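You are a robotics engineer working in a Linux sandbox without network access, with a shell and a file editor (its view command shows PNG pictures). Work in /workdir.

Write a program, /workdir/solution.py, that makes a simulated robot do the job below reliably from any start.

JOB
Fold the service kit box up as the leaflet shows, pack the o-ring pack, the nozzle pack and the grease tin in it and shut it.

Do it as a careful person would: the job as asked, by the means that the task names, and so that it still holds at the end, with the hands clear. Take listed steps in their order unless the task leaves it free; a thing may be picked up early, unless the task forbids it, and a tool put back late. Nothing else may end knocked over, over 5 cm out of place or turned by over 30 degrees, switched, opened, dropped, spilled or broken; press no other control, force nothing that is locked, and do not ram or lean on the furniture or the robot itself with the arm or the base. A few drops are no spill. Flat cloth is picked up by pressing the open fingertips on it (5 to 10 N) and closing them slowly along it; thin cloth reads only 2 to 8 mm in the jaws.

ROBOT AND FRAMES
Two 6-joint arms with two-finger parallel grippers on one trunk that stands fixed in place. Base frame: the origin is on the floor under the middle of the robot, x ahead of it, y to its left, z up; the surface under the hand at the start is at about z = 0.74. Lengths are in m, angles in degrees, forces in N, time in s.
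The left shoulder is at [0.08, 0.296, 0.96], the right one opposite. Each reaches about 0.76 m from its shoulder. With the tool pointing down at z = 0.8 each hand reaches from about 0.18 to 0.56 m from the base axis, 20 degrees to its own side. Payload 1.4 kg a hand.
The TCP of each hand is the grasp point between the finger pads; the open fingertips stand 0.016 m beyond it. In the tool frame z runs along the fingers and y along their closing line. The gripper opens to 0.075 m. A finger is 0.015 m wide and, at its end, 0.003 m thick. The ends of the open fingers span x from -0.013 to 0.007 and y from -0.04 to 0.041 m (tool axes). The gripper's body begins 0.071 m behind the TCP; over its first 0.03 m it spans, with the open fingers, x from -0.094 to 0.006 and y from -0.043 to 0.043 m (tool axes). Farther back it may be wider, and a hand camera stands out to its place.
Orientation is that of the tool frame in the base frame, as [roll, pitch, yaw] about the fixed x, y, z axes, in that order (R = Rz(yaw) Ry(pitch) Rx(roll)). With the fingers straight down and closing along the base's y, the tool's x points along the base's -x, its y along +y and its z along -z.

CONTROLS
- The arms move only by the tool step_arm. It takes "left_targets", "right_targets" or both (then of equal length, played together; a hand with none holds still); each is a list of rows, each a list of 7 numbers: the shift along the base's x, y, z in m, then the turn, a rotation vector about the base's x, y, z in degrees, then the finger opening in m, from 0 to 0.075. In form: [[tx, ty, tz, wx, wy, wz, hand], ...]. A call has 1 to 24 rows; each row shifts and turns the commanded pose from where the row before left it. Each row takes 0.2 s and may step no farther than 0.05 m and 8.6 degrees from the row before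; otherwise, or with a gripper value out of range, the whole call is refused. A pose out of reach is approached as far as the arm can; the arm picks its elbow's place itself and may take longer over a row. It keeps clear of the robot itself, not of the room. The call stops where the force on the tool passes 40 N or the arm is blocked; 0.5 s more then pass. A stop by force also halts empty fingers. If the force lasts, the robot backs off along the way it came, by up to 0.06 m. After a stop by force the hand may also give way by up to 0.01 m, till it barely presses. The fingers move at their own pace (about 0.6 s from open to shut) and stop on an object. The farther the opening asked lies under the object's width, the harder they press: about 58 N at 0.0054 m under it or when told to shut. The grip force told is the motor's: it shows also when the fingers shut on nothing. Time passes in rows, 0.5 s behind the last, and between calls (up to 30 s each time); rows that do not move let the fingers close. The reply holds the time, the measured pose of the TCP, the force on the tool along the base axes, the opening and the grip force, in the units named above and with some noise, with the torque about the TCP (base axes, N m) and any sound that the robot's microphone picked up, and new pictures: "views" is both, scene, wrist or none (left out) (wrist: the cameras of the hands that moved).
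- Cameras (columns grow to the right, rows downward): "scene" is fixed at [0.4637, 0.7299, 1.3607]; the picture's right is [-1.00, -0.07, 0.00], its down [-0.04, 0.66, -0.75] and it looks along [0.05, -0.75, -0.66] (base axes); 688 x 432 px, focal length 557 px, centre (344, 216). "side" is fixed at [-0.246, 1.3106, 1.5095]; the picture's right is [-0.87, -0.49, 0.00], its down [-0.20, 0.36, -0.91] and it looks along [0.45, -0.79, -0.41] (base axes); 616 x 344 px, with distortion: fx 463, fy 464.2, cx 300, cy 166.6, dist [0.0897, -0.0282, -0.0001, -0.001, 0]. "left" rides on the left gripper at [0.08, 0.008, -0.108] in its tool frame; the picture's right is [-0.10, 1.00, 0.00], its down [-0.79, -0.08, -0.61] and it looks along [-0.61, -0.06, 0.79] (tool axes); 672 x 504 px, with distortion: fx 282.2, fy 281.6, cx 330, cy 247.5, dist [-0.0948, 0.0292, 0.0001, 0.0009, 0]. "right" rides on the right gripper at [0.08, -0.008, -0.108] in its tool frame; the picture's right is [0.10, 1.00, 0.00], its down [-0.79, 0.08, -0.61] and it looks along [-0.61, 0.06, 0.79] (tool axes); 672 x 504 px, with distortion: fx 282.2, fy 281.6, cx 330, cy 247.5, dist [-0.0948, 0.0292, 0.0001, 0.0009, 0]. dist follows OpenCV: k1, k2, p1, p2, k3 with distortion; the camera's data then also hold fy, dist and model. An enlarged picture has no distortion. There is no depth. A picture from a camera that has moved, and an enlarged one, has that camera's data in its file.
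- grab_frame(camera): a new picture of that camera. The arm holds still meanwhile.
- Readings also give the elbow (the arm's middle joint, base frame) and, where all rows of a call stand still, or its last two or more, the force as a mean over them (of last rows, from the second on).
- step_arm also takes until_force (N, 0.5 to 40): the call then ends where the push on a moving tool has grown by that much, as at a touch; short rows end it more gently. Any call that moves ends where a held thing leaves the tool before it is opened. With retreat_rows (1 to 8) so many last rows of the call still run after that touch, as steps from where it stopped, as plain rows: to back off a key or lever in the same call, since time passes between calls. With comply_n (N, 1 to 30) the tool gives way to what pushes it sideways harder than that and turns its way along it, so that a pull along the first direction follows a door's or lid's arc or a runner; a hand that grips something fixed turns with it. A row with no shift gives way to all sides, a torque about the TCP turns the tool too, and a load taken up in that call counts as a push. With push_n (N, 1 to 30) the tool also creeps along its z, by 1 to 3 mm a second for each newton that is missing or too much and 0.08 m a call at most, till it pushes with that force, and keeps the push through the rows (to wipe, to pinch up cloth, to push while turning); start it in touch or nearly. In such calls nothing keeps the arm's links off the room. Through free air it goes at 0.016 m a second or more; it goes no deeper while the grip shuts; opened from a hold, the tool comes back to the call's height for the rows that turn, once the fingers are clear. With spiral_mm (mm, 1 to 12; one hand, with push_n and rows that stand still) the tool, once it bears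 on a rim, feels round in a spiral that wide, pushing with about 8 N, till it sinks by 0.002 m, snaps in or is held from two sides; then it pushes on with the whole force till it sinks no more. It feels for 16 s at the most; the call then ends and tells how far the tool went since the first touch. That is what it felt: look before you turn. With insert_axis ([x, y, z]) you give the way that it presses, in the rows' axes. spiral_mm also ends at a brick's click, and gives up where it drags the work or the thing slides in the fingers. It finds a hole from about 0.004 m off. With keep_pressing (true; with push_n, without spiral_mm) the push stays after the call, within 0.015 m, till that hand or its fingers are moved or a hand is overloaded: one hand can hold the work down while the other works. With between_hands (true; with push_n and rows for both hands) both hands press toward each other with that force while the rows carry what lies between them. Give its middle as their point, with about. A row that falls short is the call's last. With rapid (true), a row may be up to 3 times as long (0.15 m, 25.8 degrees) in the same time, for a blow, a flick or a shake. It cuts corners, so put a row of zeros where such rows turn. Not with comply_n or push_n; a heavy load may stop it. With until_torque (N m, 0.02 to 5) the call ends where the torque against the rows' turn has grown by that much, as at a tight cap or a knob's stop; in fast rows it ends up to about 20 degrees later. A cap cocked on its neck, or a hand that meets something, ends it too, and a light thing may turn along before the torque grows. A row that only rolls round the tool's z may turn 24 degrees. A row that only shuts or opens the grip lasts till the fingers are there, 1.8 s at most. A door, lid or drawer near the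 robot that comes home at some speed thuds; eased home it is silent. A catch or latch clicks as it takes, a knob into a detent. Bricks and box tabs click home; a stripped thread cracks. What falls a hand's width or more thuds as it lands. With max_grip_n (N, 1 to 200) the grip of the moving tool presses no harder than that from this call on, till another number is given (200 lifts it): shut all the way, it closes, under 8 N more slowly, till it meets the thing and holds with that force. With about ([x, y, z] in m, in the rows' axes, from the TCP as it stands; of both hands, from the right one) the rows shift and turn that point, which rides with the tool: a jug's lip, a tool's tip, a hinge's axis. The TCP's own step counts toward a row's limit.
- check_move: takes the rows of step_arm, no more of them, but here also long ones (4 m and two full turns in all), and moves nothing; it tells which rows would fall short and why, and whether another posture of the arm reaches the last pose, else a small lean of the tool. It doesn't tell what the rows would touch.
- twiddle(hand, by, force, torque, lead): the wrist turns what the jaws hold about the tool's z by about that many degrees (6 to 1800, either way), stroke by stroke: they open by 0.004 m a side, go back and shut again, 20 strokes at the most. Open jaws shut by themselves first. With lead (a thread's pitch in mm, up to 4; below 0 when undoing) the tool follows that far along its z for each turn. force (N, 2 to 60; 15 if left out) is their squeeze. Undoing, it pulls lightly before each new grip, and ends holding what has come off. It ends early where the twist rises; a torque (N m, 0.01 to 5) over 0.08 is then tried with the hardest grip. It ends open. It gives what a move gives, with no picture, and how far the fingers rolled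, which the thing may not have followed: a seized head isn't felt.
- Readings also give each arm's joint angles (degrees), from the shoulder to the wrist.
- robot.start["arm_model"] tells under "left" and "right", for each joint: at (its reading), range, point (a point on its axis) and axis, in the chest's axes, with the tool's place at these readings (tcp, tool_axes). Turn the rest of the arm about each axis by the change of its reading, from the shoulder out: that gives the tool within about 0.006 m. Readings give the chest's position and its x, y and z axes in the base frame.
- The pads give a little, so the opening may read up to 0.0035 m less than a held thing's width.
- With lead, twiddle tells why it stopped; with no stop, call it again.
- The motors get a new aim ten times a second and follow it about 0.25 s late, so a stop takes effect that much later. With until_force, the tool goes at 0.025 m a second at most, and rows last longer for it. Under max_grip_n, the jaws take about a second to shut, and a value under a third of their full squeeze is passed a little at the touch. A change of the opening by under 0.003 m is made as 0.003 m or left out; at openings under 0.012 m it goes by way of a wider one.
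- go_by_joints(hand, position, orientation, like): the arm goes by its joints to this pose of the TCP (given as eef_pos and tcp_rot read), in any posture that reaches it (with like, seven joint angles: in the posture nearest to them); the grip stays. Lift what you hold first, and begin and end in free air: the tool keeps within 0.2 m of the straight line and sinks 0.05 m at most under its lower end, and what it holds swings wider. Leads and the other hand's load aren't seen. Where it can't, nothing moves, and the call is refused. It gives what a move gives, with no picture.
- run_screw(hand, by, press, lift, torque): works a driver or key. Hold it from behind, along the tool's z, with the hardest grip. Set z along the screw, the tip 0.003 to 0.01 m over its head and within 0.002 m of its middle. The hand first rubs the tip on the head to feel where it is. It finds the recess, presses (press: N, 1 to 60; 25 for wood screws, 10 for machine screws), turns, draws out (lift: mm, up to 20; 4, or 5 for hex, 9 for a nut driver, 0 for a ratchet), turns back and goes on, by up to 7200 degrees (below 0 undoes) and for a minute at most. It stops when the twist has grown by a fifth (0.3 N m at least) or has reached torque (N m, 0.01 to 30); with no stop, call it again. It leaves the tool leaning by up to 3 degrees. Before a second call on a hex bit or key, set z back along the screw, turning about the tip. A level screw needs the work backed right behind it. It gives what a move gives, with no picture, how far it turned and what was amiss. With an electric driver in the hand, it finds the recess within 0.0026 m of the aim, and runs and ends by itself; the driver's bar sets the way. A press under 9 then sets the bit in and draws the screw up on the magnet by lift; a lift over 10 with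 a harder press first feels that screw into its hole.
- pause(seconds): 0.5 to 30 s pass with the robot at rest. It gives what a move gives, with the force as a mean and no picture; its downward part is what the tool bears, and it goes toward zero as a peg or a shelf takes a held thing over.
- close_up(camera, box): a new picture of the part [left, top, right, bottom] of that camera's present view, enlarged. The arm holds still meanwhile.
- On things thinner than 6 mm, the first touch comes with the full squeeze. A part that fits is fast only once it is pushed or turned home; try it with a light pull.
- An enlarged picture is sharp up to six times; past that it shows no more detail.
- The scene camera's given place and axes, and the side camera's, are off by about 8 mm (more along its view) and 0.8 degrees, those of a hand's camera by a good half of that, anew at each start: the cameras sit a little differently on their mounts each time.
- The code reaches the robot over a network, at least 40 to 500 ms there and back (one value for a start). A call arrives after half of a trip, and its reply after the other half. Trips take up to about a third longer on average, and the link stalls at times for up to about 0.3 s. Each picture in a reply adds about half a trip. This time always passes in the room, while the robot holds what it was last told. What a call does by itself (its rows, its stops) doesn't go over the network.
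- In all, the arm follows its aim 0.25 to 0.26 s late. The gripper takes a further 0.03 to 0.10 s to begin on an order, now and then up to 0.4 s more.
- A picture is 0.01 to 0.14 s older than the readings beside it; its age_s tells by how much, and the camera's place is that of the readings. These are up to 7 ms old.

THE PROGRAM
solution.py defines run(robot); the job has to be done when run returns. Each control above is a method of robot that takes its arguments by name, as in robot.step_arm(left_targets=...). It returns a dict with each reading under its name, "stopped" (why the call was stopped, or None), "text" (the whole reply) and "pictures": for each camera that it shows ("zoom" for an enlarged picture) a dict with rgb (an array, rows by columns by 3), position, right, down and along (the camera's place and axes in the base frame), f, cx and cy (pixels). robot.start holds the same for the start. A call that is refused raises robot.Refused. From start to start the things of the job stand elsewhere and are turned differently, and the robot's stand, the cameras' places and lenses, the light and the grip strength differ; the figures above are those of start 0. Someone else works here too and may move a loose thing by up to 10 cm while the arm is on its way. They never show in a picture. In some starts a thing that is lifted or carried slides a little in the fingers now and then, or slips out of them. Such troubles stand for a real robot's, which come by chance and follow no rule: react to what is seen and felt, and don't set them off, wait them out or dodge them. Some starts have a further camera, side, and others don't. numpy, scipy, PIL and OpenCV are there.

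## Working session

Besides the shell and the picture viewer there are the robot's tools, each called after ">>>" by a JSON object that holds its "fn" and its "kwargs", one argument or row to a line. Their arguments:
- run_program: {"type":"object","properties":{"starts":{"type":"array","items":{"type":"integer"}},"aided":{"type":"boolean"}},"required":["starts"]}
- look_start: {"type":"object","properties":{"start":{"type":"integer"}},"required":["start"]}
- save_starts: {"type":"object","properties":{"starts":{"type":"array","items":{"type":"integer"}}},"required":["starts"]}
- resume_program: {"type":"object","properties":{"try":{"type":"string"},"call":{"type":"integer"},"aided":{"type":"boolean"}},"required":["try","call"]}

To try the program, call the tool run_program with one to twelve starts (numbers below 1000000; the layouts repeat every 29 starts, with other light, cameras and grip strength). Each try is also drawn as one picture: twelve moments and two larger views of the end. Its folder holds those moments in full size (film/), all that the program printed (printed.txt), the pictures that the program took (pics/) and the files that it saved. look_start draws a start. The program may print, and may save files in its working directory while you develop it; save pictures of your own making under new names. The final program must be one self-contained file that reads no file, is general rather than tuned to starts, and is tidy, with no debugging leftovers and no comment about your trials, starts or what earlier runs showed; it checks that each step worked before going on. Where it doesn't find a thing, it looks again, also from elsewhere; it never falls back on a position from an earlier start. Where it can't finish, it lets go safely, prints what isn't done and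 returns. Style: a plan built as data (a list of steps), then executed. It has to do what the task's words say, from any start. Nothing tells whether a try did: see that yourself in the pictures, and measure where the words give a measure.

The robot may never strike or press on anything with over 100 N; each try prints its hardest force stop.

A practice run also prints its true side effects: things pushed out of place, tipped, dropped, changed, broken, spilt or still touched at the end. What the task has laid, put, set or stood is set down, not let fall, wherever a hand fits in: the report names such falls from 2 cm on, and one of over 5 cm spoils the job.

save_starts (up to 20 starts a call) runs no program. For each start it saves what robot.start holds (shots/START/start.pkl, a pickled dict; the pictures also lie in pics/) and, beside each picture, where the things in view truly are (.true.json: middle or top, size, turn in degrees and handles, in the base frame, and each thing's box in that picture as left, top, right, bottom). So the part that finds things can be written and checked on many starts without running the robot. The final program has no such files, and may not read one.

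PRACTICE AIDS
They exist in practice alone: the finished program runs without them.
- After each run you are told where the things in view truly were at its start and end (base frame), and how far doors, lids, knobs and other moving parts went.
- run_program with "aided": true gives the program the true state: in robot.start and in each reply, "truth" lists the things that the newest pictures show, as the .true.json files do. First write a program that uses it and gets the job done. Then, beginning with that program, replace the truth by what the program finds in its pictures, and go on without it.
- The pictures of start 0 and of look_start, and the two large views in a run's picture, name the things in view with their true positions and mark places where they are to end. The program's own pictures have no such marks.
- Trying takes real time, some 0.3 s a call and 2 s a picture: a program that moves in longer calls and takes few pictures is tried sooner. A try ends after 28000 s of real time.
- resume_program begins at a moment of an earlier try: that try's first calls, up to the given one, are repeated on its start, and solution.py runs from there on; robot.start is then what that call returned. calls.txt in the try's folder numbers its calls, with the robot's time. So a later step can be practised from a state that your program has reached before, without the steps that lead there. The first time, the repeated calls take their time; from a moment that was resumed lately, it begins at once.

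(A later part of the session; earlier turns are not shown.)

>>> {"fn": "run_program", "kwargs": {
  "starts": [1000,1001,1002,1003,1004,1005,1006,1007,1008,1009,1010,1011]
}}

```text
start 1000: the program ran to its end; ended at 1477 s after 786 calls; force stops 0; side effects: none; picture: runs/113_start1000/film.png
truly, at the start (base frame, m): service kit box middle [0.443, -0.069, 0.741], turned -108.0 degrees; o-ring pack middle [0.455, 0.178, 0.749], turned -171.0 degrees; service kit box inside top [0.444, -0.069, 0.743], turned -108.0 degrees; nozzle pack middle [0.57, -0.302, 0.749], turned -116.0 degrees; grease tin middle [0.326, -0.244, 0.749], turned -152.0 degrees; service kit box right front ear middle [0.319, -0.144, 0.741], turned to -0.0 degrees (shut 90.0, open 0.0); service kit box right side middle [0.409, -0.173, 0.741], turned to 0.0 degrees (shut 90.0, open 0.0); service kit box inner wall middle [0.307, -0.025, 0.741], turned to 0.0 degrees (shut 90.0, open 0.0); service kit box wall top middle [0.331, -0.033, 0.741], turned to -0.0 degrees (shut 90.0, open 0.0); service kit box front wall middle [0.355, -0.041, 0.741], turned to -0.0 degrees (shut 90.0, open 0.0); service kit box left front ear middle [0.387, 0.064, 0.741], turned to -0.0 degrees (shut 90.0, open 0.0); service kit box right back ear middle [0.496, -0.201, 0.741], turned to 0.0 degrees (shut 90.0, open 0.0); service kit box left side middle [0.476, 0.035, 0.741], turned to 0.0 degrees (shut 90.0, open 0.0); service kit box back wall middle [0.53, -0.097, 0.741], turned to -0.0 degrees (shut 90.0, open 0.0); service kit box right lid wing middle [0.585, -0.219, 0.741], turned to 0.0 degrees (shut 90.0, open 0.0); service kit box lid middle [0.612, -0.124, 0.741],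 turned to -0.0 degrees (shut 90.0, open 0.0)
truly, at the end (base frame, m): service kit box middle [0.36, 0.038, 0.741], turned -178.0 degrees; o-ring pack middle [0.387, 0.067, 0.752], turned -179.0 degrees; service kit box inside top [0.36, 0.037, 0.743], turned -178.0 degrees; nozzle pack middle [0.381, 0.013, 0.752], turned -178.0 degrees; grease tin middle [0.314, 0.037, 0.752], turned -148.0 degrees; service kit box wall top middle [0.358, 0.104, 0.787], turned to 86.8 degrees (shut 90.0, open 0.0); service kit box right front ear middle [0.3, 0.103, 0.764], turned to 89.6 degrees (shut 90.0, open 0.0); service kit box front wall middle [0.358, 0.108, 0.764], turned to 89.4 degrees (shut 90.0, open 0.0); folded work t-shirt middle [0.429, 0.503, 0.769], turned -89.0 degrees; service kit box inner wall middle [0.358, 0.101, 0.765], turned to 92.3 degrees (shut 90.0, open 0.0); service kit box lid flap middle [0.358, 0.097, 0.762], turned to 85.4 degrees (shut 90.0, open 0.0); folded work t-shirt middle [0.436, 0.506, 0.749], turned -91.0 degrees; service kit box left front ear middle [0.416, 0.106, 0.764], turned to 89.6 degrees (shut 90.0, open 0.0); service kit box right back ear middle [0.3, -0.029, 0.764], turned to 89.5 degrees (shut 90.0, open 0.0); service kit box right side middle [0.273, 0.036, 0.764], turned to 89.6 degrees (shut 90.0, open 0.0); service kit box right lid wing middle [0.277, 0.032, 0.766], turned to 87.6 degrees (shut 90.0, open 0.0)
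truly, parts that move: service kit box right front ear turns from 90 (shut) to 0 (open) degrees: -0 at the start, -6.7 to 156 on the way, 89.6 at the end; service kit box right side turns from 90 (shut) to 0 (open) degrees: 0 at the start, -0.1 to 139.4 on the way, 89.6 at the end; service kit box inner wall turns from 90 (shut) to 0 (open) degrees: 0 at the start, 0 to 111 on the way, 92.3 at the end; service kit box wall top turns from 90 (shut) to 0 (open) degrees: -0 at the start, -0 to 110.5 on the way, 86.8 at the end; service kit box front wall turns from 90 (shut) to 0 (open) degrees: -0 at the start, -0.1 to 90.6 on the way, 89.4 at the end; service kit box left front ear turns from 90 (shut) to 0 (open) degrees: -0 at the start, -6.7 to 152.8 on the way, 89.6 at the end; service kit box right back ear turns from 90 (shut) to 0 (open) degrees: 0 at the start, -6.8 to 151.2 on the way, 89.5 at the end; service kit box left side turns from 90 (shut) to 0 (open) degrees: 0 at the start, -0.1 to 139.2 on the way, 89 at the end
The box is folded, packed and shut.

start 1001: the program ran to its end; ended at 1492 s after 764 calls; force stops 0; side effects: none; picture: runs/113_start1001/film.png
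truly, at the start (base frame, m): service kit box middle [0.45, -0.092, 0.741], turned -108.0 degrees; o-ring pack middle [0.484, 0.179, 0.749], turned -97.0 degrees; service kit box inside top [0.451, -0.092, 0.743], turned -108.0 degrees; nozzle pack middle [0.546, -0.371, 0.749], turned -138.0 degrees; grease tin middle [0.373, -0.279, 0.749], turned 40.0 degrees; service kit box right front ear middle [0.326, -0.166, 0.741], turned to -0.0 degrees (shut 90.0, open 0.0); service kit box inner wall middle [0.314, -0.047, 0.741], turned to -0.0 degrees (shut 90.0, open 0.0); service kit box wall top middle [0.338, -0.055, 0.741], turned to -0.0 degrees (shut 90.0, open 0.0); service kit box right side middle [0.415, -0.196, 0.741], turned to 0.0 degrees (shut 90.0, open 0.0); service kit box left front ear middle [0.394, 0.041, 0.741], turned to -0.0 degrees (shut 90.0, open 0.0); service kit box front wall middle [0.362, -0.063, 0.741], turned to -0.0 degrees (shut 90.0, open 0.0); service kit box right back ear middle [0.502, -0.224, 0.741], turned to 0.0 degrees (shut 90.0, open 0.0); service kit box left side middle [0.484, 0.012, 0.741], turned to 0.0 degrees (shut 90.0, open 0.0); service kit box back wall middle [0.537, -0.121, 0.741], turned to -0.0 degrees (shut 90.0, open 0.0); service kit box right lid wing middle [0.59, -0.243, 0.741], turned to 0.0 degrees (shut 90.0, open 0.0); service kit box left back ear middle [0.57, -0.017, 0.741], turned to 0.0 degrees (shut 90.0, open 0.0)
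truly, at the end (base frame, m): service kit box middle [0.364, 0.028, 0.741], turned 180.0 degrees; o-ring pack middle [0.395, 0.052, 0.752], turned 179.0 degrees; service kit box inside top [0.364, 0.026, 0.743], turned 180.0 degrees; nozzle pack middle [0.389, -0.001, 0.752], turned -180.0 degrees; grease tin middle [0.317, 0.026, 0.752], turned 40.0 degrees; service kit box wall top middle [0.365, 0.094, 0.787], turned to 87.9 degrees (shut 90.0, open 0.0); service kit box right front ear middle [0.307, 0.094, 0.764], turned to 89.6 degrees (shut 90.0, open 0.0); service kit box front wall middle [0.365, 0.097, 0.764], turned to 89.3 degrees (shut 90.0, open 0.0); service kit box inner wall middle [0.365, 0.09, 0.765], turned to 91.2 degrees (shut 90.0, open 0.0); service kit box lid flap middle [0.365, 0.086, 0.762], turned to 87.5 degrees (shut 90.0, open 0.0); service kit box left front ear middle [0.423, 0.093, 0.764], turned to 89.6 degrees (shut 90.0, open 0.0); service kit box right back ear middle [0.302, -0.038, 0.764], turned to 89.7 degrees (shut 90.0, open 0.0); service kit box right side middle [0.277, 0.028, 0.764], turned to 89.4 degrees (shut 90.0, open 0.0); service kit box right lid wing middle [0.281, 0.025, 0.766], turned to 87.6 degrees (shut 90.0, open 0.0); service kit box lid middle [0.364, 0.023, 0.783], turned to 92.7 degrees (shut 90.0, open 0.0); service kit box back wall middle [0.364, -0.041, 0.764], turned to 90.2 degrees (shut 90.0, open 0.0)
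truly, parts that move: service kit box right front ear turns from 90 (shut) to 0 (open) degrees: -0 at the start, -6.5 to 158.2 on the way, 89.6 at the end; service kit box inner wall turns from 90 (shut) to 0 (open) degrees: -0 at the start, -0 to 108.6 on the way, 91.2 at the end; service kit box wall top turns from 90 (shut) to 0 (open) degrees: -0 at the start, -0.3 to 107.6 on the way, 87.9 at the end; service kit box right side turns from 90 (shut) to 0 (open) degrees: 0 at the start, -0.1 to 139 on the way, 89.4 at the end; service kit box left front ear turns from 90 (shut) to 0 (open) degrees: -0 at the start, -6.7 to 152.7 on the way, 89.6 at the end; service kit box front wall turns from 90 (shut) to 0 (open) degrees: -0 at the start, -0.1 to 90.7 on the way, 89.3 at the end; service kit box right back ear turns from 90 (shut) to 0 (open) degrees: 0 at the start, -6.7 to 151.2 on the way, 89.7 at the end; service kit box left side turns from 90 (shut) to 0 (open) degrees: 0 at the start, 0 to 139.2 on the way, 89.1 at the end
The box is folded, packed and shut.

start 1002: the program ran to its end; ended at 1849 s after 830 calls; force stops 0; side effects: none; picture: runs/113_start1002/film.png
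truly, at the start (base frame, m): service kit box middle [0.456, -0.035, 0.741], turned -66.0 degrees; o-ring pack middle [0.359, 0.193, 0.749], turned 9.0 degrees; service kit box inside top [0.457, -0.035, 0.743], turned -66.0 degrees; nozzle pack middle [0.393, -0.253, 0.749], turned 35.0 degrees; grease tin middle [0.518, -0.24, 0.749], turned 90.0 degrees; service kit box left front ear middle [0.326, 0.026, 0.741], turned to -0.0 degrees (shut 90.0, open 0.0); service kit box left side middle [0.412, 0.064, 0.741], turned to 0.0 degrees (shut 90.0, open 0.0); service kit box wall top middle [0.348, -0.083, 0.741], turned to -0.0 degrees (shut 90.0, open 0.0); service kit box inner wall middle [0.325, -0.093, 0.741], turned to 0.0 degrees (shut 90.0, open 0.0); service kit box front wall middle [0.372, -0.073, 0.741], turned to -0.0 degrees (shut 90.0, open 0.0); service kit box right front ear middle [0.414, -0.173, 0.741], turned to -0.0 degrees (shut 90.0, open 0.0); service kit box left back ear middle [0.495, 0.101, 0.741], turned to 0.0 degrees (shut 90.0, open 0.0); service kit box right side middle [0.5, -0.135, 0.741], turned to 0.0 degrees (shut 90.0, open 0.0); service kit box back wall middle [0.54, 0.002, 0.741], turned to -0.0 degrees (shut 90.0, open 0.0); service kit box left lid wing middle [0.581, 0.128, 0.741], turned to 0.0 degrees (shut 90.0, open 0.0); service kit box right back ear middle [0.583, -0.098, 0.741], turned to 0.0 degrees (shut 90.0, open 0.0)
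truly, at the end (base frame, m): service kit box middle [0.363, 0.031, 0.741], turned -179.0 degrees; o-ring pack middle [0.389, 0.056, 0.752], turned 0.0 degrees; service kit box inside top [0.363, 0.029, 0.743], turned -179.0 degrees; nozzle pack middle [0.386, 0.001, 0.752], turned 1.0 degrees; grease tin middle [0.312, 0.027, 0.752], turned 59.0 degrees; service kit box wall top middle [0.362, 0.097, 0.787], turned to 88.8 degrees (shut 90.0, open 0.0); service kit box right front ear middle [0.304, 0.096, 0.764], turned to 89.6 degrees (shut 90.0, open 0.0); folded work t-shirt middle [0.429, 0.503, 0.769], turned -89.0 degrees; service kit box front wall middle [0.362, 0.1, 0.764], turned to 89.3 degrees (shut 90.0, open 0.0); service kit box inner wall middle [0.362, 0.093, 0.765], turned to 90.3 degrees (shut 90.0, open 0.0); service kit box lid flap middle [0.362, 0.089, 0.762], turned to 87.4 degrees (shut 90.0, open 0.0); folded work t-shirt middle [0.436, 0.506, 0.749], turned -91.0 degrees; service kit box left front ear middle [0.42, 0.097, 0.764], turned to 89.6 degrees (shut 90.0, open 0.0); service kit box right back ear middle [0.302, -0.036, 0.764], turned to 89.6 degrees (shut 90.0, open 0.0); service kit box right side middle [0.276, 0.029, 0.764], turned to 89.5 degrees (shut 90.0, open 0.0); service kit box right lid wing middle [0.28, 0.026, 0.766], turned to 87.7 degrees (shut 90.0, open 0.0)
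truly, parts that move: service kit box left front ear turns from 90 (shut) to 0 (open) degrees: -0 at the start, -6.7 to 165.1 on the way, 89.6 at the end; service kit box left side turns from 90 (shut) to 0 (open) degrees: 0 at the start, -0.1 to 139.3 on the way, 89.1 at the end; service kit box wall top turns from 90 (shut) to 0 (open) degrees: -0 at the start, -0.2 to 109.7 on the way, 88.8 at the end; service kit box inner wall turns from 90 (shut) to 0 (open) degrees: 0 at the start, 0 to 108.7 on the way, 90.3 at the end; service kit box front wall turns from 90 (shut) to 0 (open) degrees: -0 at the start, -0.1 to 90.7 on the way, 89.3 at the end; service kit box right front ear turns from 90 (shut) to 0 (open) degrees: -0 at the start, -8.1 to 156.5 on the way, 89.6 at the end; service kit box left back ear turns from 90 (shut) to 0 (open) degrees: 0 at the start, -6.8 to 152.5 on the way, 89.7 at the end; service kit box right side turns from 90 (shut) to 0 (open) degrees: 0 at the start, -0.1 to 140.1 on the way, 89.5 at the end
Trouble while trying to lock the front wall: the inner wall does not fold down
The box is folded, packed and shut.

start 1003: the program ran to its end; ended at 1790 s after 805 calls; force stops 0; side effects: none; picture: runs/113_start1003/film.png
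truly, at the start (base frame, m): service kit box middle [0.289, 0.004, 0.741], turned -76.0 degrees; o-ring pack middle [0.425, 0.3, 0.749], turned -10.0 degrees; service kit box inside top [0.29, 0.004, 0.743], turned -76.0 degrees; nozzle pack middle [0.481, -0.155, 0.749], turned 37.0 degrees; grease tin middle [0.331, -0.24, 0.749], turned -154.0 degrees; service kit box left side middle [0.263, 0.11, 0.741], turned to 0.0 degrees (shut 90.0, open 0.0); service kit box left back ear middle [0.352, 0.131, 0.741], turned to 0.0 degrees (shut 90.0, open 0.0); service kit box back wall middle [0.378, 0.025, 0.741], turned to -0.0 degrees (shut 90.0, open 0.0); service kit box left lid wing middle [0.441, 0.142, 0.741], turned to 0.0 degrees (shut 90.0, open 0.0); service kit box left front ear middle [0.171, 0.088, 0.741], turned to -0.0 degrees (shut 90.0, open 0.0); service kit box right side middle [0.314, -0.102, 0.741], turned to 0.0 degrees (shut 90.0, open 0.0); service kit box right front ear middle [0.223, -0.124, 0.741], turned to -0.0 degrees (shut 90.0, open 0.0); service kit box lid middle [0.462, 0.046, 0.741], turned to -0.0 degrees (shut 90.0, open 0.0); service kit box front wall middle [0.199, -0.018, 0.741], turned to -0.0 degrees (shut 90.0, open 0.0); service kit box wall top middle [0.174, -0.024, 0.741], turned to -0.0 degrees (shut 90.0, open 0.0); service kit box right back ear middle [0.403, -0.081, 0.741], turned to 0.0 degrees (shut 90.0, open 0.0)
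truly, at the end (base frame, m): service kit box middle [0.357, 0.033, 0.741], turned -178.0 degrees; o-ring pack middle [0.386, 0.058, 0.752], turned 2.0 degrees; service kit box inside top [0.357, 0.032, 0.743], turned -178.0 degrees; nozzle pack middle [0.38, 0.005, 0.752], turned 2.0 degrees; grease tin middle [0.309, 0.029, 0.752], turned -146.0 degrees; adjusting knob middle [0.405, -0.52, 0.853], turned -90.0 degrees; service kit box wall top middle [0.354, 0.099, 0.787], turned to 89.2 degrees (shut 90.0, open 0.0); service kit box right front ear middle [0.296, 0.097, 0.764], turned to 89.6 degrees (shut 90.0, open 0.0); service kit box front wall middle [0.354, 0.103, 0.764], turned to 89.3 degrees (shut 90.0, open 0.0); service kit box inner wall middle [0.354, 0.096, 0.764], turned to 89.9 degrees (shut 90.0, open 0.0); service kit box lid flap middle [0.355, 0.092, 0.762], turned to 87.1 degrees (shut 90.0, open 0.0); service kit box left front ear middle [0.412, 0.101, 0.764], turned to 89.6 degrees (shut 90.0, open 0.0); service kit box right back ear middle [0.297, -0.035, 0.764], turned to 89.5 degrees (shut 90.0, open 0.0); service kit box right side middle [0.27, 0.03, 0.764], turned to 89.5 degrees (shut 90.0, open 0.0); service kit box right lid wing middle [0.274, 0.027, 0.766], turned to 87.6 degrees (shut 90.0, open 0.0); service kit box back wall middle [0.359, -0.036, 0.764], turned to 89.8 degrees (shut 90.0, open 0.0)
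truly, parts that move: service kit box left side turns from 90 (shut) to 0 (open) degrees: 0 at the start, -0.1 to 139.4 on the way, 89.1 at the end; service kit box left back ear turns from 90 (shut) to 0 (open) degrees: 0 at the start, -6.9 to 148.7 on the way, 89.5 at the end; service kit box back wall turns from 90 (shut) to 0 (open) degrees: -0 at the start, -0.8 to 90.6 on the way, 89.8 at the end; service kit box left lid wing turns from 90 (shut) to 0 (open) degrees: 0 at the start, 0 to 147.5 on the way, 88 at the end; service kit box left front ear turns from 90 (shut) to 0 (open) degrees: -0 at the start, -6.7 to 157.8 on the way, 89.6 at the end; service kit box right side turns from 90 (shut) to 0 (open) degrees: 0 at the start, -0.1 to 139.8 on the way, 89.5 at the end; service kit box right front ear turns from 90 (shut) to 0 (open) degrees: -0 at the start, -7.4 to 153.5 on the way, 89.6 at the end; service kit box lid turns from 90 (shut) to 0 (open) degrees: -0 at the start, -0.9 to 93 on the way, 93 at the end
The box is folded, packed and shut.

start 1004: the program ran to its end; ended at 1604 s after 798 calls; force stops 0; side effects: none; picture: runs/113_start1004/film.png
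truly, at the start (base frame, m): service kit box middle [0.361, 0.07, 0.741], turned -77.0 degrees; o-ring pack middle [0.482, 0.291, 0.749], turned -39.0 degrees; service kit box inside top [0.362, 0.07, 0.743], turned -77.0 degrees; nozzle pack middle [0.555, -0.155, 0.749], turned 150.0 degrees; grease tin middle [0.392, -0.17, 0.749], turned 76.0 degrees; service kit box left side middle [0.337, 0.176, 0.741], turned to 0.0 degrees (shut 90.0, open 0.0); service kit box right front ear middle [0.293, -0.058, 0.741], turned to -0.0 degrees (shut 90.0, open 0.0); service kit box left back ear middle [0.426, 0.196, 0.741], turned to 0.0 degrees (shut 90.0, open 0.0); service kit box right side middle [0.385, -0.037, 0.741], turned to 0.0 degrees (shut 90.0, open 0.0); service kit box left front ear middle [0.245, 0.155, 0.741], turned to -0.0 degrees (shut 90.0, open 0.0); service kit box back wall middle [0.45, 0.09, 0.741], turned to -0.0 degrees (shut 90.0, open 0.0); service kit box front wall middle [0.271, 0.049, 0.741], turned to -0.0 degrees (shut 90.0, open 0.0); service kit box left lid wing middle [0.515, 0.206, 0.741], turned to 0.0 degrees (shut 90.0, open 0.0); service kit box wall top middle [0.246, 0.044, 0.741], turned to -0.0 degrees (shut 90.0, open 0.0); service kit box inner wall middle [0.221, 0.038, 0.741], turned to 0.0 degrees (shut 90.0, open 0.0); service kit box right back ear middle [0.474, -0.016, 0.741], turned to 0.0 degrees (shut 90.0, open 0.0)
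truly, at the end (base frame, m): service kit box middle [0.376, 0.031, 0.741], turned -179.0 degrees; o-ring pack middle [0.404, 0.056, 0.752], turned 0.0 degrees; service kit box inside top [0.377, 0.029, 0.743], turned -179.0 degrees; nozzle pack middle [0.401, -0.001, 0.752], turned -178.0 degrees; grease tin middle [0.329, 0.027, 0.752], turned 77.0 degrees; adjusting knob middle [0.455, -0.52, 0.853], turned -90.0 degrees; service kit box wall top middle [0.375, 0.097, 0.787], turned to 89.2 degrees (shut 90.0, open 0.0); service kit box right front ear middle [0.317, 0.095, 0.764], turned to 89.6 degrees (shut 90.0, open 0.0); service kit box front wall middle [0.375, 0.1, 0.764], turned to 89.3 degrees (shut 90.0, open 0.0); service kit box inner wall middle [0.375, 0.093, 0.764], turned to 89.9 degrees (shut 90.0, open 0.0); service kit box lid flap middle [0.375, 0.089, 0.763], turned to 84.9 degrees (shut 90.0, open 0.0); service kit box left front ear middle [0.433, 0.098, 0.764], turned to 89.6 degrees (shut 90.0, open 0.0); service kit box right back ear middle [0.317, -0.036, 0.764], turned to 89.7 degrees (shut 90.0, open 0.0); service kit box right side middle [0.29, 0.029, 0.764], turned to 89.6 degrees (shut 90.0, open 0.0); service kit box right lid wing middle [0.294, 0.024, 0.767], turned to 87.9 degrees (shut 90.0, open 0.0); service kit box lid middle [0.377, 0.024, 0.784], turned to 94.7 degrees (shut 90.0, open 0.0)
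truly, parts that move: service kit box left side turns from 90 (shut) to 0 (open) degrees: 0 at the start, -0.1 to 138.7 on the way, 89.1 at the end; service kit box right front ear turns from 90 (shut) to 0 (open) degrees: -0 at the start, -7 to 153.5 on the way, 89.6 at the end; service kit box left back ear turns from 90 (shut) to 0 (open) degrees: 0 at the start, -6.2 to 153.2 on the way, 89.7 at the end; service kit box right side turns from 90 (shut) to 0 (open) degrees: 0 at the start, -0.1 to 139.6 on the way, 89.6 at the end; service kit box left front ear turns from 90 (shut) to 0 (open) degrees: -0 at the start, -6 to 157.7 on the way, 89.6 at the end; service kit box back wall turns from 90 (shut) to 0 (open) degrees: -0 at the start, -0.8 to 90.6 on the way, 87.6 at the end; service kit box front wall turns from 90 (shut) to 0 (open) degrees: -0 at the start, -0.2 to 90.6 on the way, 89.3 at the end; service kit box left lid wing turns from 90 (shut) to 0 (open) degrees: 0 at the start, 0 to 148.1 on the way, 88.4 at the end
The box is folded, packed and shut.

start 1005: the program ran to its end; ended at 1473 s after 759 calls; force stops 0; side effects: none; picture: runs/113_start1005/film.png
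truly, at the start (base frame, m): service kit box middle [0.373, 0.097, 0.741], turned -68.0 degrees; o-ring pack middle [0.27, 0.281, 0.749], turned -128.0 degrees; service kit box inside top [0.374, 0.098, 0.743], turned -68.0 degrees; nozzle pack middle [0.214, -0.137, 0.749], turned -104.0 degrees; grease tin middle [0.437, -0.19, 0.749], turned 46.0 degrees; service kit box left side middle [0.332, 0.199, 0.741], turned to 0.0 degrees (shut 90.0, open 0.0); service kit box left back ear middle [0.417, 0.232, 0.741], turned to 0.0 degrees (shut 90.0, open 0.0); service kit box left front ear middle [0.244, 0.163, 0.741], turned to -0.0 degrees (shut 90.0, open 0.0); service kit box back wall middle [0.458, 0.132, 0.741], turned to -0.0 degrees (shut 90.0, open 0.0); service kit box front wall middle [0.287, 0.063, 0.741], turned to -0.0 degrees (shut 90.0, open 0.0); service kit box left lid wing middle [0.504, 0.257, 0.741], turned to 0.0 degrees (shut 90.0, open 0.0); service kit box right front ear middle [0.326, -0.039, 0.741], turned to -0.0 degrees (shut 90.0, open 0.0); service kit box wall top middle [0.263, 0.054, 0.741], turned to -0.0 degrees (shut 90.0, open 0.0); service kit box inner wall middle [0.24, 0.044, 0.741], turned to 0.0 degrees (shut 90.0, open 0.0); service kit box lid middle [0.538, 0.164, 0.741], turned to -0.0 degrees (shut 90.0, open 0.0); service kit box right side middle [0.413, -0.004, 0.741], turned to 0.0 degrees (shut 90.0, open 0.0)
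truly, at the end (base frame, m): service kit box middle [0.36, 0.021, 0.741], turned 180.0 degrees; o-ring pack middle [0.389, 0.044, 0.752], turned 180.0 degrees; service kit box inside top [0.36, 0.019, 0.743], turned 180.0 degrees; nozzle pack middle [0.383, -0.009, 0.752], turned 180.0 degrees; grease tin middle [0.313, 0.019, 0.752], turned 48.0 degrees; adjusting knob middle [0.405, -0.52, 0.853], turned -90.0 degrees; service kit box wall top middle [0.36, 0.087, 0.787], turned to 85.2 degrees (shut 90.0, open 0.0); service kit box right front ear middle [0.302, 0.087, 0.764], turned to 89.6 degrees (shut 90.0, open 0.0); service kit box front wall middle [0.36, 0.09, 0.764], turned to 89.4 degrees (shut 90.0, open 0.0); service kit box inner wall middle [0.36, 0.083, 0.765], turned to 93.9 degrees (shut 90.0, open 0.0); service kit box lid flap middle [0.36, 0.08, 0.762], turned to 87.7 degrees (shut 90.0, open 0.0); service kit box left front ear middle [0.418, 0.087, 0.764], turned to 89.6 degrees (shut 90.0, open 0.0); service kit box right back ear middle [0.298, -0.045, 0.764], turned to 89.8 degrees (shut 90.0, open 0.0); service kit box right side middle [0.273, 0.021, 0.764], turned to 89.4 degrees (shut 90.0, open 0.0); service kit box right lid wing middle [0.277, 0.018, 0.766], turned to 87.7 degrees (shut 90.0, open 0.0); service kit box lid middle [0.36, 0.016, 0.783], turned to 92.6 degrees (shut 90.0, open 0.0)
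truly, parts that move: service kit box left side turns from 90 (shut) to 0 (open) degrees: 0 at the start, -0.1 to 139.7 on the way, 89 at the end; service kit box left back ear turns from 90 (shut) to 0 (open) degrees: 0 at the start, -7.6 to 150.2 on the way, 89.8 at the end; service kit box left front ear turns from 90 (shut) to 0 (open) degrees: -0 at the start, -7.3 to 155.7 on the way, 89.6 at the end; service kit box back wall turns from 90 (shut) to 0 (open) degrees: -0 at the start, -0.9 to 90.6 on the way, 90.4 at the end; service kit box front wall turns from 90 (shut) to 0 (open) degrees: -0 at the start, -0.1 to 90.6 on the way, 89.4 at the end; service kit box left lid wing turns from 90 (shut) to 0 (open) degrees: 0 at the start, 0 to 147.8 on the way, 87.2 at the end; service kit box right front ear turns from 90 (shut) to 0 (open) degrees: -0 at the start, -8.8 to 154.9 on the way, 89.6 at the end; service kit box wall top turns from 90 (shut) to 0 (open) degrees: -0 at the start, -0.2 to 104.6 on the way, 85.2 at the end
The box is folded, packed and shut.

start 1006: the program ran to its end; ended at 1823 s after 759 calls; force stops 0; side effects: none; picture: runs/113_start1006/film.png
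truly, at the start (base frame, m): service kit box middle [0.434, -0.012, 0.741], turned -97.0 degrees; o-ring pack middle [0.373, 0.281, 0.749], turned 22.0 degrees; service kit box inside top [0.436, -0.012, 0.743], turned -97.0 degrees; nozzle pack middle [0.27, -0.226, 0.749], turned -7.0 degrees; grease tin middle [0.395, -0.269, 0.749], turned 94.0 degrees; service kit box right front ear middle [0.327, -0.109, 0.741], turned to -0.0 degrees (shut 90.0, open 0.0); service kit box right side middle [0.421, -0.12, 0.741], turned to 0.0 degrees (shut 90.0, open 0.0); service kit box right back ear middle [0.511, -0.131, 0.741], turned to 0.0 degrees (shut 90.0, open 0.0); service kit box left front ear middle [0.354, 0.108, 0.741], turned to -0.0 degrees (shut 90.0, open 0.0); service kit box inner wall middle [0.292, 0.006, 0.741], turned to 0.0 degrees (shut 90.0, open 0.0); service kit box wall top middle [0.317, 0.002, 0.741], turned to -0.0 degrees (shut 90.0, open 0.0); service kit box front wall middle [0.343, -0.001, 0.741], turned to -0.0 degrees (shut 90.0, open 0.0); service kit box back wall middle [0.525, -0.023, 0.741], turned to -0.0 degrees (shut 90.0, open 0.0); service kit box left side middle [0.448, 0.096, 0.741], turned to 0.0 degrees (shut 90.0, open 0.0); service kit box right lid wing middle [0.602, -0.132, 0.741], turned to 0.0 degrees (shut 90.0, open 0.0); service kit box lid middle [0.611, -0.034, 0.741], turned to 0.0 degrees (shut 90.0, open 0.0)
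truly, at the end (base frame, m): service kit box middle [0.371, 0.023, 0.741], turned 180.0 degrees; o-ring pack middle [0.399, 0.048, 0.752], turned -1.0 degrees; service kit box inside top [0.371, 0.021, 0.743], turned 180.0 degrees; nozzle pack middle [0.396, -0.006, 0.752], turned 0.0 degrees; grease tin middle [0.319, 0.02, 0.752], turned 94.0 degrees; adjusting knob middle [0.455, -0.52, 0.853], turned -90.0 degrees; service kit box wall top middle [0.371, 0.089, 0.787], turned to 89.2 degrees (shut 90.0, open 0.0); service kit box right front ear middle [0.313, 0.089, 0.764], turned to 89.6 degrees (shut 90.0, open 0.0); service kit box front wall middle [0.371, 0.092, 0.764], turned to 89.3 degrees (shut 90.0, open 0.0); service kit box inner wall middle [0.371, 0.085, 0.764], turned to 89.9 degrees (shut 90.0, open 0.0); service kit box lid flap middle [0.371, 0.081, 0.762], turned to 87.0 degrees (shut 90.0, open 0.0); service kit box right back ear middle [0.309, -0.043, 0.764], turned to 89.5 degrees (shut 90.0, open 0.0); service kit box left front ear middle [0.429, 0.089, 0.764], turned to 89.6 degrees (shut 90.0, open 0.0); service kit box back wall middle [0.37, -0.046, 0.764], turned to 89.7 degrees (shut 90.0, open 0.0); service kit box right side middle [0.284, 0.023, 0.764], turned to 89.5 degrees (shut 90.0, open 0.0); service kit box right lid wing middle [0.288, 0.02, 0.766], turned to 88.0 degrees (shut 90.0, open 0.0)
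truly, parts that move: service kit box right front ear turns from 90 (shut) to 0 (open) degrees: -0 at the start, -6.7 to 155.4 on the way, 89.6 at the end; service kit box right side turns from 90 (shut) to 0 (open) degrees: 0 at the start, -0.1 to 139.1 on the way, 89.5 at the end; service kit box right back ear turns from 90 (shut) to 0 (open) degrees: 0 at the start, -6.8 to 154.8 on the way, 89.5 at the end; service kit box left front ear turns from 90 (shut) to 0 (open) degrees: -0 at the start, -6.7 to 154.7 on the way, 89.6 at the end; service kit box inner wall turns from 90 (shut) to 0 (open) degrees: 0 at the start, 0 to 107.3 on the way, 89.9 at the end; service kit box wall top turns from 90 (shut) to 0 (open) degrees: -0 at the start, -0.3 to 110.1 on the way, 89.2 at the end; service kit box front wall turns from 90 (shut) to 0 (open) degrees: -0 at the start, -0.1 to 90.6 on the way, 89.3 at the end; service kit box back wall turns from 90 (shut) to 0 (open) degrees: -0 at the start, -0.9 to 90.6 on the way, 89.7 at the end
The box is folded, packed and shut.

start 1007: the program ran to its end; ended at 1593 s after 835 calls; force stops 0; side effects: none; picture: runs/113_start1007/film.png
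truly, at the start (base frame, m): service kit box middle [0.383, 0.038, 0.741], turned -109.0 degrees; o-ring pack middle [0.342, 0.234, 0.749], turned 132.0 degrees; service kit box inside top [0.385, 0.038, 0.743], turned -109.0 degrees; nozzle pack middle [0.508, -0.217, 0.749], turned 163.0 degrees; grease tin middle [0.354, -0.209, 0.749], turned 103.0 degrees; service kit box left front ear middle [0.329, 0.172, 0.741], turned to -0.0 degrees (shut 90.0, open 0.0); service kit box left side middle [0.418, 0.141, 0.741], turned to 0.0 degrees (shut 90.0, open 0.0); service kit box left back ear middle [0.505, 0.111, 0.741], turned to 0.0 degrees (shut 90.0, open 0.0); service kit box right side middle [0.348, -0.065, 0.741], turned to 0.0 degrees (shut 90.0, open 0.0); service kit box front wall middle [0.296, 0.068, 0.741], turned to -0.0 degrees (shut 90.0, open 0.0); service kit box wall top middle [0.272, 0.076, 0.741], turned to -0.0 degrees (shut 90.0, open 0.0); service kit box right front ear middle [0.258, -0.034, 0.741], turned to -0.0 degrees (shut 90.0, open 0.0); service kit box inner wall middle [0.248, 0.085, 0.741], turned to 0.0 degrees (shut 90.0, open 0.0); service kit box right back ear middle [0.434, -0.095, 0.741], turned to 0.0 degrees (shut 90.0, open 0.0); service kit box back wall middle [0.47, 0.008, 0.741], turned to -0.0 degrees (shut 90.0, open 0.0); service kit box left lid wing middle [0.586, 0.073, 0.741], turned to 0.0 degrees (shut 90.0, open 0.0)
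truly, at the end (base frame, m): service kit box middle [0.349, 0.026, 0.741], turned 180.0 degrees; o-ring pack middle [0.382, 0.049, 0.752], turned 179.0 degrees; service kit box inside top [0.349, 0.025, 0.743], turned 180.0 degrees; nozzle pack middle [0.375, -0.003, 0.752], turned -180.0 degrees; grease tin middle [0.301, 0.025, 0.752], turned 103.0 degrees; service kit box wall top middle [0.349, 0.092, 0.787], turned to 87.1 degrees (shut 90.0, open 0.0); service kit box right front ear middle [0.291, 0.093, 0.764], turned to 89.6 degrees (shut 90.0, open 0.0); service kit box front wall middle [0.349, 0.096, 0.764], turned to 89.3 degrees (shut 90.0, open 0.0); adjusting knob middle [0.405, -0.57, 0.853], turned -90.0 degrees; service kit box inner wall middle [0.349, 0.088, 0.765], turned to 92.0 degrees (shut 90.0, open 0.0); service kit box lid flap middle [0.349, 0.085, 0.762], turned to 87.6 degrees (shut 90.0, open 0.0); folded work t-shirt middle [0.379, 0.553, 0.769], turned -89.0 degrees; service kit box left front ear middle [0.407, 0.092, 0.764], turned to 89.6 degrees (shut 90.0, open 0.0); service kit box right back ear middle [0.287, -0.039, 0.764], turned to 89.8 degrees (shut 90.0, open 0.0); service kit box right side middle [0.262, 0.027, 0.764], turned to 89.4 degrees (shut 90.0, open 0.0); folded work t-shirt middle [0.386, 0.556, 0.749], turned -91.0 degrees
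truly, parts that move: service kit box left front ear turns from 90 (shut) to 0 (open) degrees: -0 at the start, -6.7 to 155.3 on the way, 89.6 at the end; service kit box left side turns from 90 (shut) to 0 (open) degrees: 0 at the start, 0 to 139.5 on the way, 89 at the end; service kit box left back ear turns from 90 (shut) to 0 (open) degrees: 0 at the start, -7 to 143.8 on the way, 89.8 at the end; service kit box right side turns from 90 (shut) to 0 (open) degrees: 0 at the start, -0.1 to 139.1 on the way, 89.4 at the end; service kit box front wall turns from 90 (shut) to 0 (open) degrees: -0 at the start, -0.1 to 90.8 on the way, 89.3 at the end; service kit box wall top turns from 90 (shut) to 0 (open) degrees: -0 at the start, -0.4 to 109.8 on the way, 87.1 at the end; service kit box right front ear turns from 90 (shut) to 0 (open) degrees: -0 at the start, -6.6 to 158.8 on the way, 89.6 at the end; service kit box inner wall turns from 90 (shut) to 0 (open) degrees: 0 at the start, 0 to 107.9 on the way, 92 at the end
Trouble while trying to look: a hand fell short of its way
Trouble while trying to pack the nozzle pack: stopped in row 7 (right hand): the held thing left the tool; the commanded pose is now the measured one
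The box is folded, packed and shut.

start 1008: the program ran to its end; ended at 1433 s after 747 calls; force stops 0; side effects: none; picture: runs/113_start1008/film.png
truly, at the start (base frame, m): service kit box middle [0.418, -0.103, 0.741], turned 55.0 degrees; o-ring pack middle [0.374, 0.195, 0.749], turned 84.0 degrees; service kit box inside top [0.416, -0.102, 0.743], turned 55.0 degrees; nozzle pack middle [0.535, -0.342, 0.749], turned 38.0 degrees; grease tin middle [0.417, -0.396, 0.749], turned -169.0 degrees; service kit box lid middle [0.271, -0.001, 0.741], turned to -0.0 degrees (shut 90.0, open 0.0); service kit box lid flap middle [0.204, 0.045, 0.741], turned to 0.0 degrees (shut 90.0, open 0.0); service kit box left front ear middle [0.433, -0.246, 0.741], turned to -0.0 degrees (shut 90.0, open 0.0); service kit box right lid wing middle [0.325, 0.082, 0.741], turned to 0.0 degrees (shut 90.0, open 0.0); service kit box left side middle [0.355, -0.192, 0.741], turned to 0.0 degrees (shut 90.0, open 0.0); service kit box back wall middle [0.342, -0.05, 0.741], turned to -0.0 degrees (shut 90.0, open 0.0); service kit box left lid wing middle [0.212, -0.081, 0.741], turned to 0.0 degrees (shut 90.0, open 0.0); service kit box right back ear middle [0.405, 0.039, 0.741], turned to 0.0 degrees (shut 90.0, open 0.0); service kit box left back ear middle [0.281, -0.14, 0.741], turned to 0.0 degrees (shut 90.0, open 0.0); service kit box front wall middle [0.493, -0.155, 0.741], turned to -0.0 degrees (shut 90.0, open 0.0); service kit box right side middle [0.48, -0.013, 0.741], turned to 0.0 degrees (shut 90.0, open 0.0)
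truly, at the end (base frame, m): service kit box middle [0.358, 0.041, 0.741], turned -178.0 degrees; o-ring pack middle [0.391, 0.066, 0.752], turned 3.0 degrees; service kit box inside top [0.358, 0.039, 0.743], turned -178.0 degrees; nozzle pack middle [0.38, 0.011, 0.752], turned 2.0 degrees; grease tin middle [0.312, 0.037, 0.752], turned -169.0 degrees; service kit box wall top middle [0.356, 0.107, 0.786], turned to 91.8 degrees (shut 90.0, open 0.0); service kit box right front ear middle [0.298, 0.105, 0.764], turned to 89.6 degrees (shut 90.0, open 0.0); service kit box front wall middle [0.356, 0.11, 0.764], turned to 89.4 degrees (shut 90.0, open 0.0); service kit box inner wall middle [0.356, 0.104, 0.764], turned to 88.1 degrees (shut 90.0, open 0.0); service kit box lid flap middle [0.356, 0.099, 0.762], turned to 84.3 degrees (shut 90.0, open 0.0); service kit box right back ear middle [0.3, -0.027, 0.764], turned to 89.4 degrees (shut 90.0, open 0.0); service kit box left front ear middle [0.414, 0.109, 0.764], turned to 89.6 degrees (shut 90.0, open 0.0); service kit box back wall middle [0.361, -0.029, 0.764], turned to 88.3 degrees (shut 90.0, open 0.0); service kit box right side middle [0.272, 0.038, 0.764], turned to 89.6 degrees (shut 90.0, open 0.0); service kit box right lid wing middle [0.276, 0.033, 0.766], turned to 87.7 degrees (shut 90.0, open 0.0); service kit box lid middle [0.359, 0.035, 0.783], turned to 94.5 degrees (shut 90.0, open 0.0)
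truly, parts that move: service kit box lid turns from 90 (shut) to 0 (open) degrees: -0 at the start, -1 to 94.5 on the way, 94.5 at the end; service kit box lid flap turns from 90 (shut) to 0 (open) degrees: 0 at the start, -5 to 106.1 on the way, 84.3 at the end; service kit box left front ear turns from 90 (shut) to 0 (open) degrees: -0 at the start, -6.1 to 160.5 on the way, 89.6 at the end; service kit box right lid wing turns from 90 (shut) to 0 (open) degrees: 0 at the start, -0.1 to 147.4 on the way, 87.7 at the end; service kit box left side turns from 90 (shut) to 0 (open) degrees: 0 at the start, -0.1 to 138.8 on the way, 89.3 at the end; service kit box back wall turns from 90 (shut) to 0 (open) degrees: -0 at the start, -0.9 to 90.6 on the way, 88.3 at the end; service kit box left lid wing turns from 90 (shut) to 0 (open) degrees: 0 at the start, -0.1 to 147.7 on the way, 87.5 at the end; service kit box right back ear turns from 90 (shut) to 0 (open) degrees: 0 at the start, -7.6 to 152.3 on the way, 89.4 at the end
The box is folded, packed and shut.

start 1009: the program ran to its end; ended at 1772 s after 786 calls; force stops 0; side effects: none; picture: runs/113_start1009/film.png
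truly, at the start (base frame, m): service kit box middle [0.409, -0.129, 0.741], turned -74.0 degrees; o-ring pack middle [0.319, 0.102, 0.749], turned 43.0 degrees; service kit box inside top [0.411, -0.128, 0.743], turned -74.0 degrees; nozzle pack middle [0.552, -0.305, 0.749], turned -44.0 degrees; grease tin middle [0.35, -0.383, 0.749], turned -162.0 degrees; service kit box left front ear middle [0.288, -0.051, 0.741], turned to -0.0 degrees (shut 90.0, open 0.0); service kit box left side middle [0.378, -0.024, 0.741], turned to 0.0 degrees (shut 90.0, open 0.0); service kit box wall top middle [0.296, -0.162, 0.741], turned to -0.0 degrees (shut 90.0, open 0.0); service kit box front wall middle [0.321, -0.155, 0.741], turned to -0.0 degrees (shut 90.0, open 0.0); service kit box inner wall middle [0.272, -0.169, 0.741], turned to 0.0 degrees (shut 90.0, open 0.0); service kit box right front ear middle [0.349, -0.26, 0.741], turned to -0.0 degrees (shut 90.0, open 0.0); service kit box left back ear middle [0.466, 0.001, 0.741], turned to 0.0 degrees (shut 90.0, open 0.0); service kit box right side middle [0.44, -0.234, 0.741], turned to 0.0 degrees (shut 90.0, open 0.0); service kit box back wall middle [0.497, -0.103, 0.741], turned to -0.0 degrees (shut 90.0, open 0.0); service kit box right back ear middle [0.527, -0.208, 0.741], turned to 0.0 degrees (shut 90.0, open 0.0); service kit box left lid wing middle [0.555, 0.017, 0.741], turned to 0.0 degrees (shut 90.0, open 0.0)
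truly, at the end (base frame, m): service kit box middle [0.37, 0.039, 0.741], turned -177.0 degrees; o-ring pack middle [0.399, 0.063, 0.752], turned 2.0 degrees; service kit box inside top [0.37, 0.037, 0.743], turned -177.0 degrees; nozzle pack middle [0.397, 0.01, 0.752], turned 3.0 degrees; grease tin middle [0.325, 0.036, 0.752], turned -162.0 degrees; service kit box wall top middle [0.367, 0.105, 0.787], turned to 87.2 degrees (shut 90.0, open 0.0); service kit box right front ear middle [0.309, 0.102, 0.764], turned to 89.6 degrees (shut 90.0, open 0.0); service kit box front wall middle [0.367, 0.108, 0.764], turned to 89.4 degrees (shut 90.0, open 0.0); service kit box inner wall middle [0.367, 0.101, 0.765], turned to 91.9 degrees (shut 90.0, open 0.0); service kit box lid flap middle [0.367, 0.096, 0.762], turned to 84.3 degrees (shut 90.0, open 0.0); service kit box left front ear middle [0.425, 0.107, 0.764], turned to 89.6 degrees (shut 90.0, open 0.0); service kit box right back ear middle [0.312, -0.03, 0.764], turned to 90.2 degrees (shut 90.0, open 0.0); service kit box right side middle [0.284, 0.035, 0.764], turned to 89.7 degrees (shut 90.0, open 0.0); service kit box right lid wing middle [0.288, 0.03, 0.766], turned to 88.1 degrees (shut 90.0, open 0.0); service kit box back wall middle [0.373, -0.031, 0.764], turned to 87.7 degrees (shut 90.0, open 0.0); service kit box lid middle [0.37, 0.032, 0.783], turned to 95.3 degrees (shut 90.0, open 0.0)
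truly, parts that move: service kit box left front ear turns from 90 (shut) to 0 (open) degrees: -0 at the start, -5.9 to 157.8 on the way, 89.6 at the end; service kit box left side turns from 90 (shut) to 0 (open) degrees: 0 at the start, -0.1 to 138.7 on the way, 89 at the end; service kit box wall top turns from 90 (shut) to 0 (open) degrees: -0 at the start, -0.7 to 110.3 on the way, 87.2 at the end; service kit box front wall turns from 90 (shut) to 0 (open) degrees: -0 at the start, -0.1 to 90.6 on the way, 89.4 at the end; service kit box inner wall turns from 90 (shut) to 0 (open) degrees: 0 at the start, -0.4 to 110.6 on the way, 91.9 at the end; service kit box right front ear turns from 90 (shut) to 0 (open) degrees: -0 at the start, -7.2 to 151.4 on the way, 89.6 at the end; service kit box left back ear turns from 90 (shut) to 0 (open) degrees: 0 at the start, -6.1 to 151.8 on the way, 90.2 at the end; service kit box right side turns from 90 (shut) to 0 (open) degrees: 0 at the start, -0.1 to 139.7 on the way, 89.7 at the end
The box is folded, packed and shut.

start 1010: the program ran to its end; ended at 1752 s after 798 calls; force stops 0; side effects: none; picture: runs/113_start1010/film.png
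truly, at the start (base frame, m): service kit box middle [0.368, 0.022, 0.741], turned -57.0 degrees; o-ring pack middle [0.468, 0.294, 0.749], turned -82.0 degrees; service kit box inside top [0.37, 0.023, 0.743], turned -57.0 degrees; nozzle pack middle [0.582, -0.167, 0.749], turned 171.0 degrees; grease tin middle [0.408, -0.25, 0.749], turned 169.0 degrees; service kit box left side middle [0.309, 0.114, 0.741], turned to 0.0 degrees (shut 90.0, open 0.0); service kit box right front ear middle [0.349, -0.121, 0.741], turned to -0.0 degrees (shut 90.0, open 0.0); service kit box left back ear middle [0.385, 0.163, 0.741], turned to 0.0 degrees (shut 90.0, open 0.0); service kit box wall top middle [0.27, -0.042, 0.741], turned to -0.0 degrees (shut 90.0, open 0.0); service kit box inner wall middle [0.249, -0.056, 0.741], turned to 0.0 degrees (shut 90.0, open 0.0); service kit box left front ear middle [0.23, 0.062, 0.741], turned to -0.0 degrees (shut 90.0, open 0.0); service kit box front wall middle [0.292, -0.028, 0.741], turned to -0.0 degrees (shut 90.0, open 0.0); service kit box right side middle [0.428, -0.069, 0.741], turned to 0.0 degrees (shut 90.0, open 0.0); service kit box back wall middle [0.445, 0.072, 0.741], turned to -0.0 degrees (shut 90.0, open 0.0); service kit box left lid wing middle [0.466, 0.204, 0.741], turned to 0.0 degrees (shut 90.0, open 0.0); service kit box lid middle [0.518, 0.12, 0.741], turned to -0.0 degrees (shut 90.0, open 0.0)
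truly, at the end (base frame, m): service kit box middle [0.379, 0.042, 0.741], turned -178.0 degrees; o-ring pack middle [0.404, 0.068, 0.752], turned 1.0 degrees; service kit box inside top [0.379, 0.04, 0.743], turned -178.0 degrees; nozzle pack middle [0.404, 0.013, 0.752], turned -178.0 degrees; grease tin middle [0.332, 0.035, 0.752], turned 170.0 degrees; adjusting knob middle [0.455, -0.52, 0.853], turned -90.0 degrees; service kit box wall top middle [0.377, 0.108, 0.787], turned to 89.7 degrees (shut 90.0, open 0.0); service kit box right front ear middle [0.318, 0.106, 0.764], turned to 89.6 degrees (shut 90.0, open 0.0); service kit box front wall middle [0.376, 0.111, 0.764], turned to 89.4 degrees (shut 90.0, open 0.0); service kit box inner wall middle [0.377, 0.104, 0.764], turned to 89.6 degrees (shut 90.0, open 0.0); service kit box lid flap middle [0.377, 0.1, 0.762], turned to 84.7 degrees (shut 90.0, open 0.0); service kit box left front ear middle [0.435, 0.109, 0.764], turned to 89.6 degrees (shut 90.0, open 0.0); service kit box right side middle [0.292, 0.039, 0.764], turned to 89.6 degrees (shut 90.0, open 0.0); service kit box right back ear middle [0.319, -0.026, 0.764], turned to 89.4 degrees (shut 90.0, open 0.0); service kit box right lid wing middle [0.296, 0.035, 0.766], turned to 88.0 degrees (shut 90.0, open 0.0); service kit box lid middle [0.379, 0.035, 0.783], turned to 94.9 degrees (shut 90.0, open 0.0)
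truly, parts that move: service kit box left side turns from 90 (shut) to 0 (open) degrees: 0 at the start, -0.1 to 139.4 on the way, 89.1 at the end; service kit box right front ear turns from 90 (shut) to 0 (open) degrees: -0 at the start, -7.4 to 161.5 on the way, 89.6 at the end; service kit box left back ear turns from 90 (shut) to 0 (open) degrees: 0 at the start, -6.9 to 151.9 on the way, 89.4 at the end; service kit box wall top turns from 90 (shut) to 0 (open) degrees: -0 at the start, -0.3 to 110 on the way, 89.7 at the end; service kit box inner wall turns from 90 (shut) to 0 (open) degrees: 0 at the start, 0 to 108.1 on the way, 89.6 at the end; service kit box left front ear turns from 90 (shut) to 0 (open) degrees: -0 at the start, -6.7 to 159.4 on the way, 89.6 at the end; service kit box front wall turns from 90 (shut) to 0 (open) degrees: -0 at the start, -0 to 90.6 on the way, 89.4 at the end; service kit box right side turns from 90 (shut) to 0 (open) degrees: 0 at the start, -0.1 to 139.8 on the way, 89.6 at the end
Trouble while trying to pack the o-ring pack: the o-ring pack is not held properly
The box is folded, packed and shut.

start 1011: the program ran to its end; ended at 1428 s after 771 calls; force stops 0; side effects: none; picture: runs/113_start1011/film.png
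truly, at the start (base frame, m): service kit box middle [0.349, 0.025, 0.741], turned -111.0 degrees; o-ring pack middle [0.402, 0.218, 0.749], turned -149.0 degrees; service kit box inside top [0.351, 0.025, 0.743], turned -111.0 degrees; nozzle pack middle [0.516, -0.292, 0.749], turned -161.0 degrees; grease tin middle [0.415, -0.199, 0.749], turned 14.0 degrees; service kit box front wall middle [0.264, 0.059, 0.741], turned to -0.0 degrees (shut 90.0, open 0.0); service kit box wall top middle [0.24, 0.068, 0.741], turned to -0.0 degrees (shut 90.0, open 0.0); service kit box left front ear middle [0.301, 0.161, 0.741], turned to -0.0 degrees (shut 90.0, open 0.0); service kit box right back ear middle [0.395, -0.109, 0.741], turned to 0.0 degrees (shut 90.0, open 0.0); service kit box left side middle [0.389, 0.127, 0.741], turned to 0.0 degrees (shut 90.0, open 0.0); service kit box inner wall middle [0.216, 0.077, 0.741], turned to 0.0 degrees (shut 90.0, open 0.0); service kit box right side middle [0.31, -0.076, 0.741], turned to 0.0 degrees (shut 90.0, open 0.0); service kit box right lid wing middle [0.482, -0.133, 0.741], turned to 0.0 degrees (shut 90.0, open 0.0); service kit box back wall middle [0.435, -0.008, 0.741], turned to -0.0 degrees (shut 90.0, open 0.0); service kit box right front ear middle [0.222, -0.042, 0.741], turned to -0.0 degrees (shut 90.0, open 0.0); service kit box left back ear middle [0.474, 0.094, 0.741], turned to 0.0 degrees (shut 90.0, open 0.0)
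truly, at the end (base frame, m): service kit box middle [0.35, 0.04, 0.741], turned -178.0 degrees; o-ring pack middle [0.379, 0.064, 0.752], turned -179.0 degrees; service kit box inside top [0.35, 0.038, 0.743], turned -178.0 degrees; nozzle pack middle [0.378, 0.012, 0.752], turned -178.0 degrees; grease tin middle [0.301, 0.036, 0.752], turned 14.0 degrees; service kit box wall top middle [0.348, 0.106, 0.787], turned to 83.1 degrees (shut 90.0, open 0.0); service kit box right front ear middle [0.29, 0.104, 0.764], turned to 89.6 degrees (shut 90.0, open 0.0); service kit box front wall middle [0.348, 0.109, 0.764], turned to 89.4 degrees (shut 90.0, open 0.0); service kit box inner wall middle [0.348, 0.102, 0.765], turned to 95.9 degrees (shut 90.0, open 0.0); service kit box lid flap middle [0.348, 0.098, 0.763], turned to 86.2 degrees (shut 90.0, open 0.0); service kit box left front ear middle [0.406, 0.107, 0.764], turned to 89.6 degrees (shut 90.0, open 0.0); adjusting knob middle [0.455, -0.57, 0.853], turned -90.0 degrees; service kit box right back ear middle [0.29, -0.028, 0.764], turned to 89.5 degrees (shut 90.0, open 0.0); folded work t-shirt middle [0.429, 0.553, 0.769], turned -89.0 degrees; service kit box right side middle [0.263, 0.037, 0.764], turned to 89.5 degrees (shut 90.0, open 0.0); service kit box right lid wing middle [0.267, 0.033, 0.767], turned to 88.0 degrees (shut 90.0, open 0.0)
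truly, parts that move: service kit box front wall turns from 90 (shut) to 0 (open) degrees: -0 at the start, -0.1 to 90.7 on the way, 89.4 at the end; service kit box wall top turns from 90 (shut) to 0 (open) degrees: -0 at the start, -0.2 to 105.6 on the way, 83.1 at the end; service kit box left front ear turns from 90 (shut) to 0 (open) degrees: -0 at the start, -7.4 to 156.6 on the way, 89.6 at the end; service kit box right back ear turns from 90 (shut) to 0 (open) degrees: 0 at the start, -7.6 to 138.5 on the way, 89.5 at the end; service kit box left side turns from 90 (shut) to 0 (open) degrees: 0 at the start, -0.1 to 139.8 on the way, 88.9 at the end; service kit box inner wall turns from 90 (shut) to 0 (open) degrees: 0 at the start, 0 to 110.4 on the way, 95.9 at the end; service kit box right side turns from 90 (shut) to 0 (open) degrees: 0 at the start, -0.1 to 139.8 on the way, 89.5 at the end; service kit box right lid wing turns from 90 (shut) to 0 (open) degrees: 0 at the start, 0 to 147.5 on the way, 88 at the end
Trouble while trying to make room for folding: the o-ring pack is not held properly
The box is folded, packed and shut.
```

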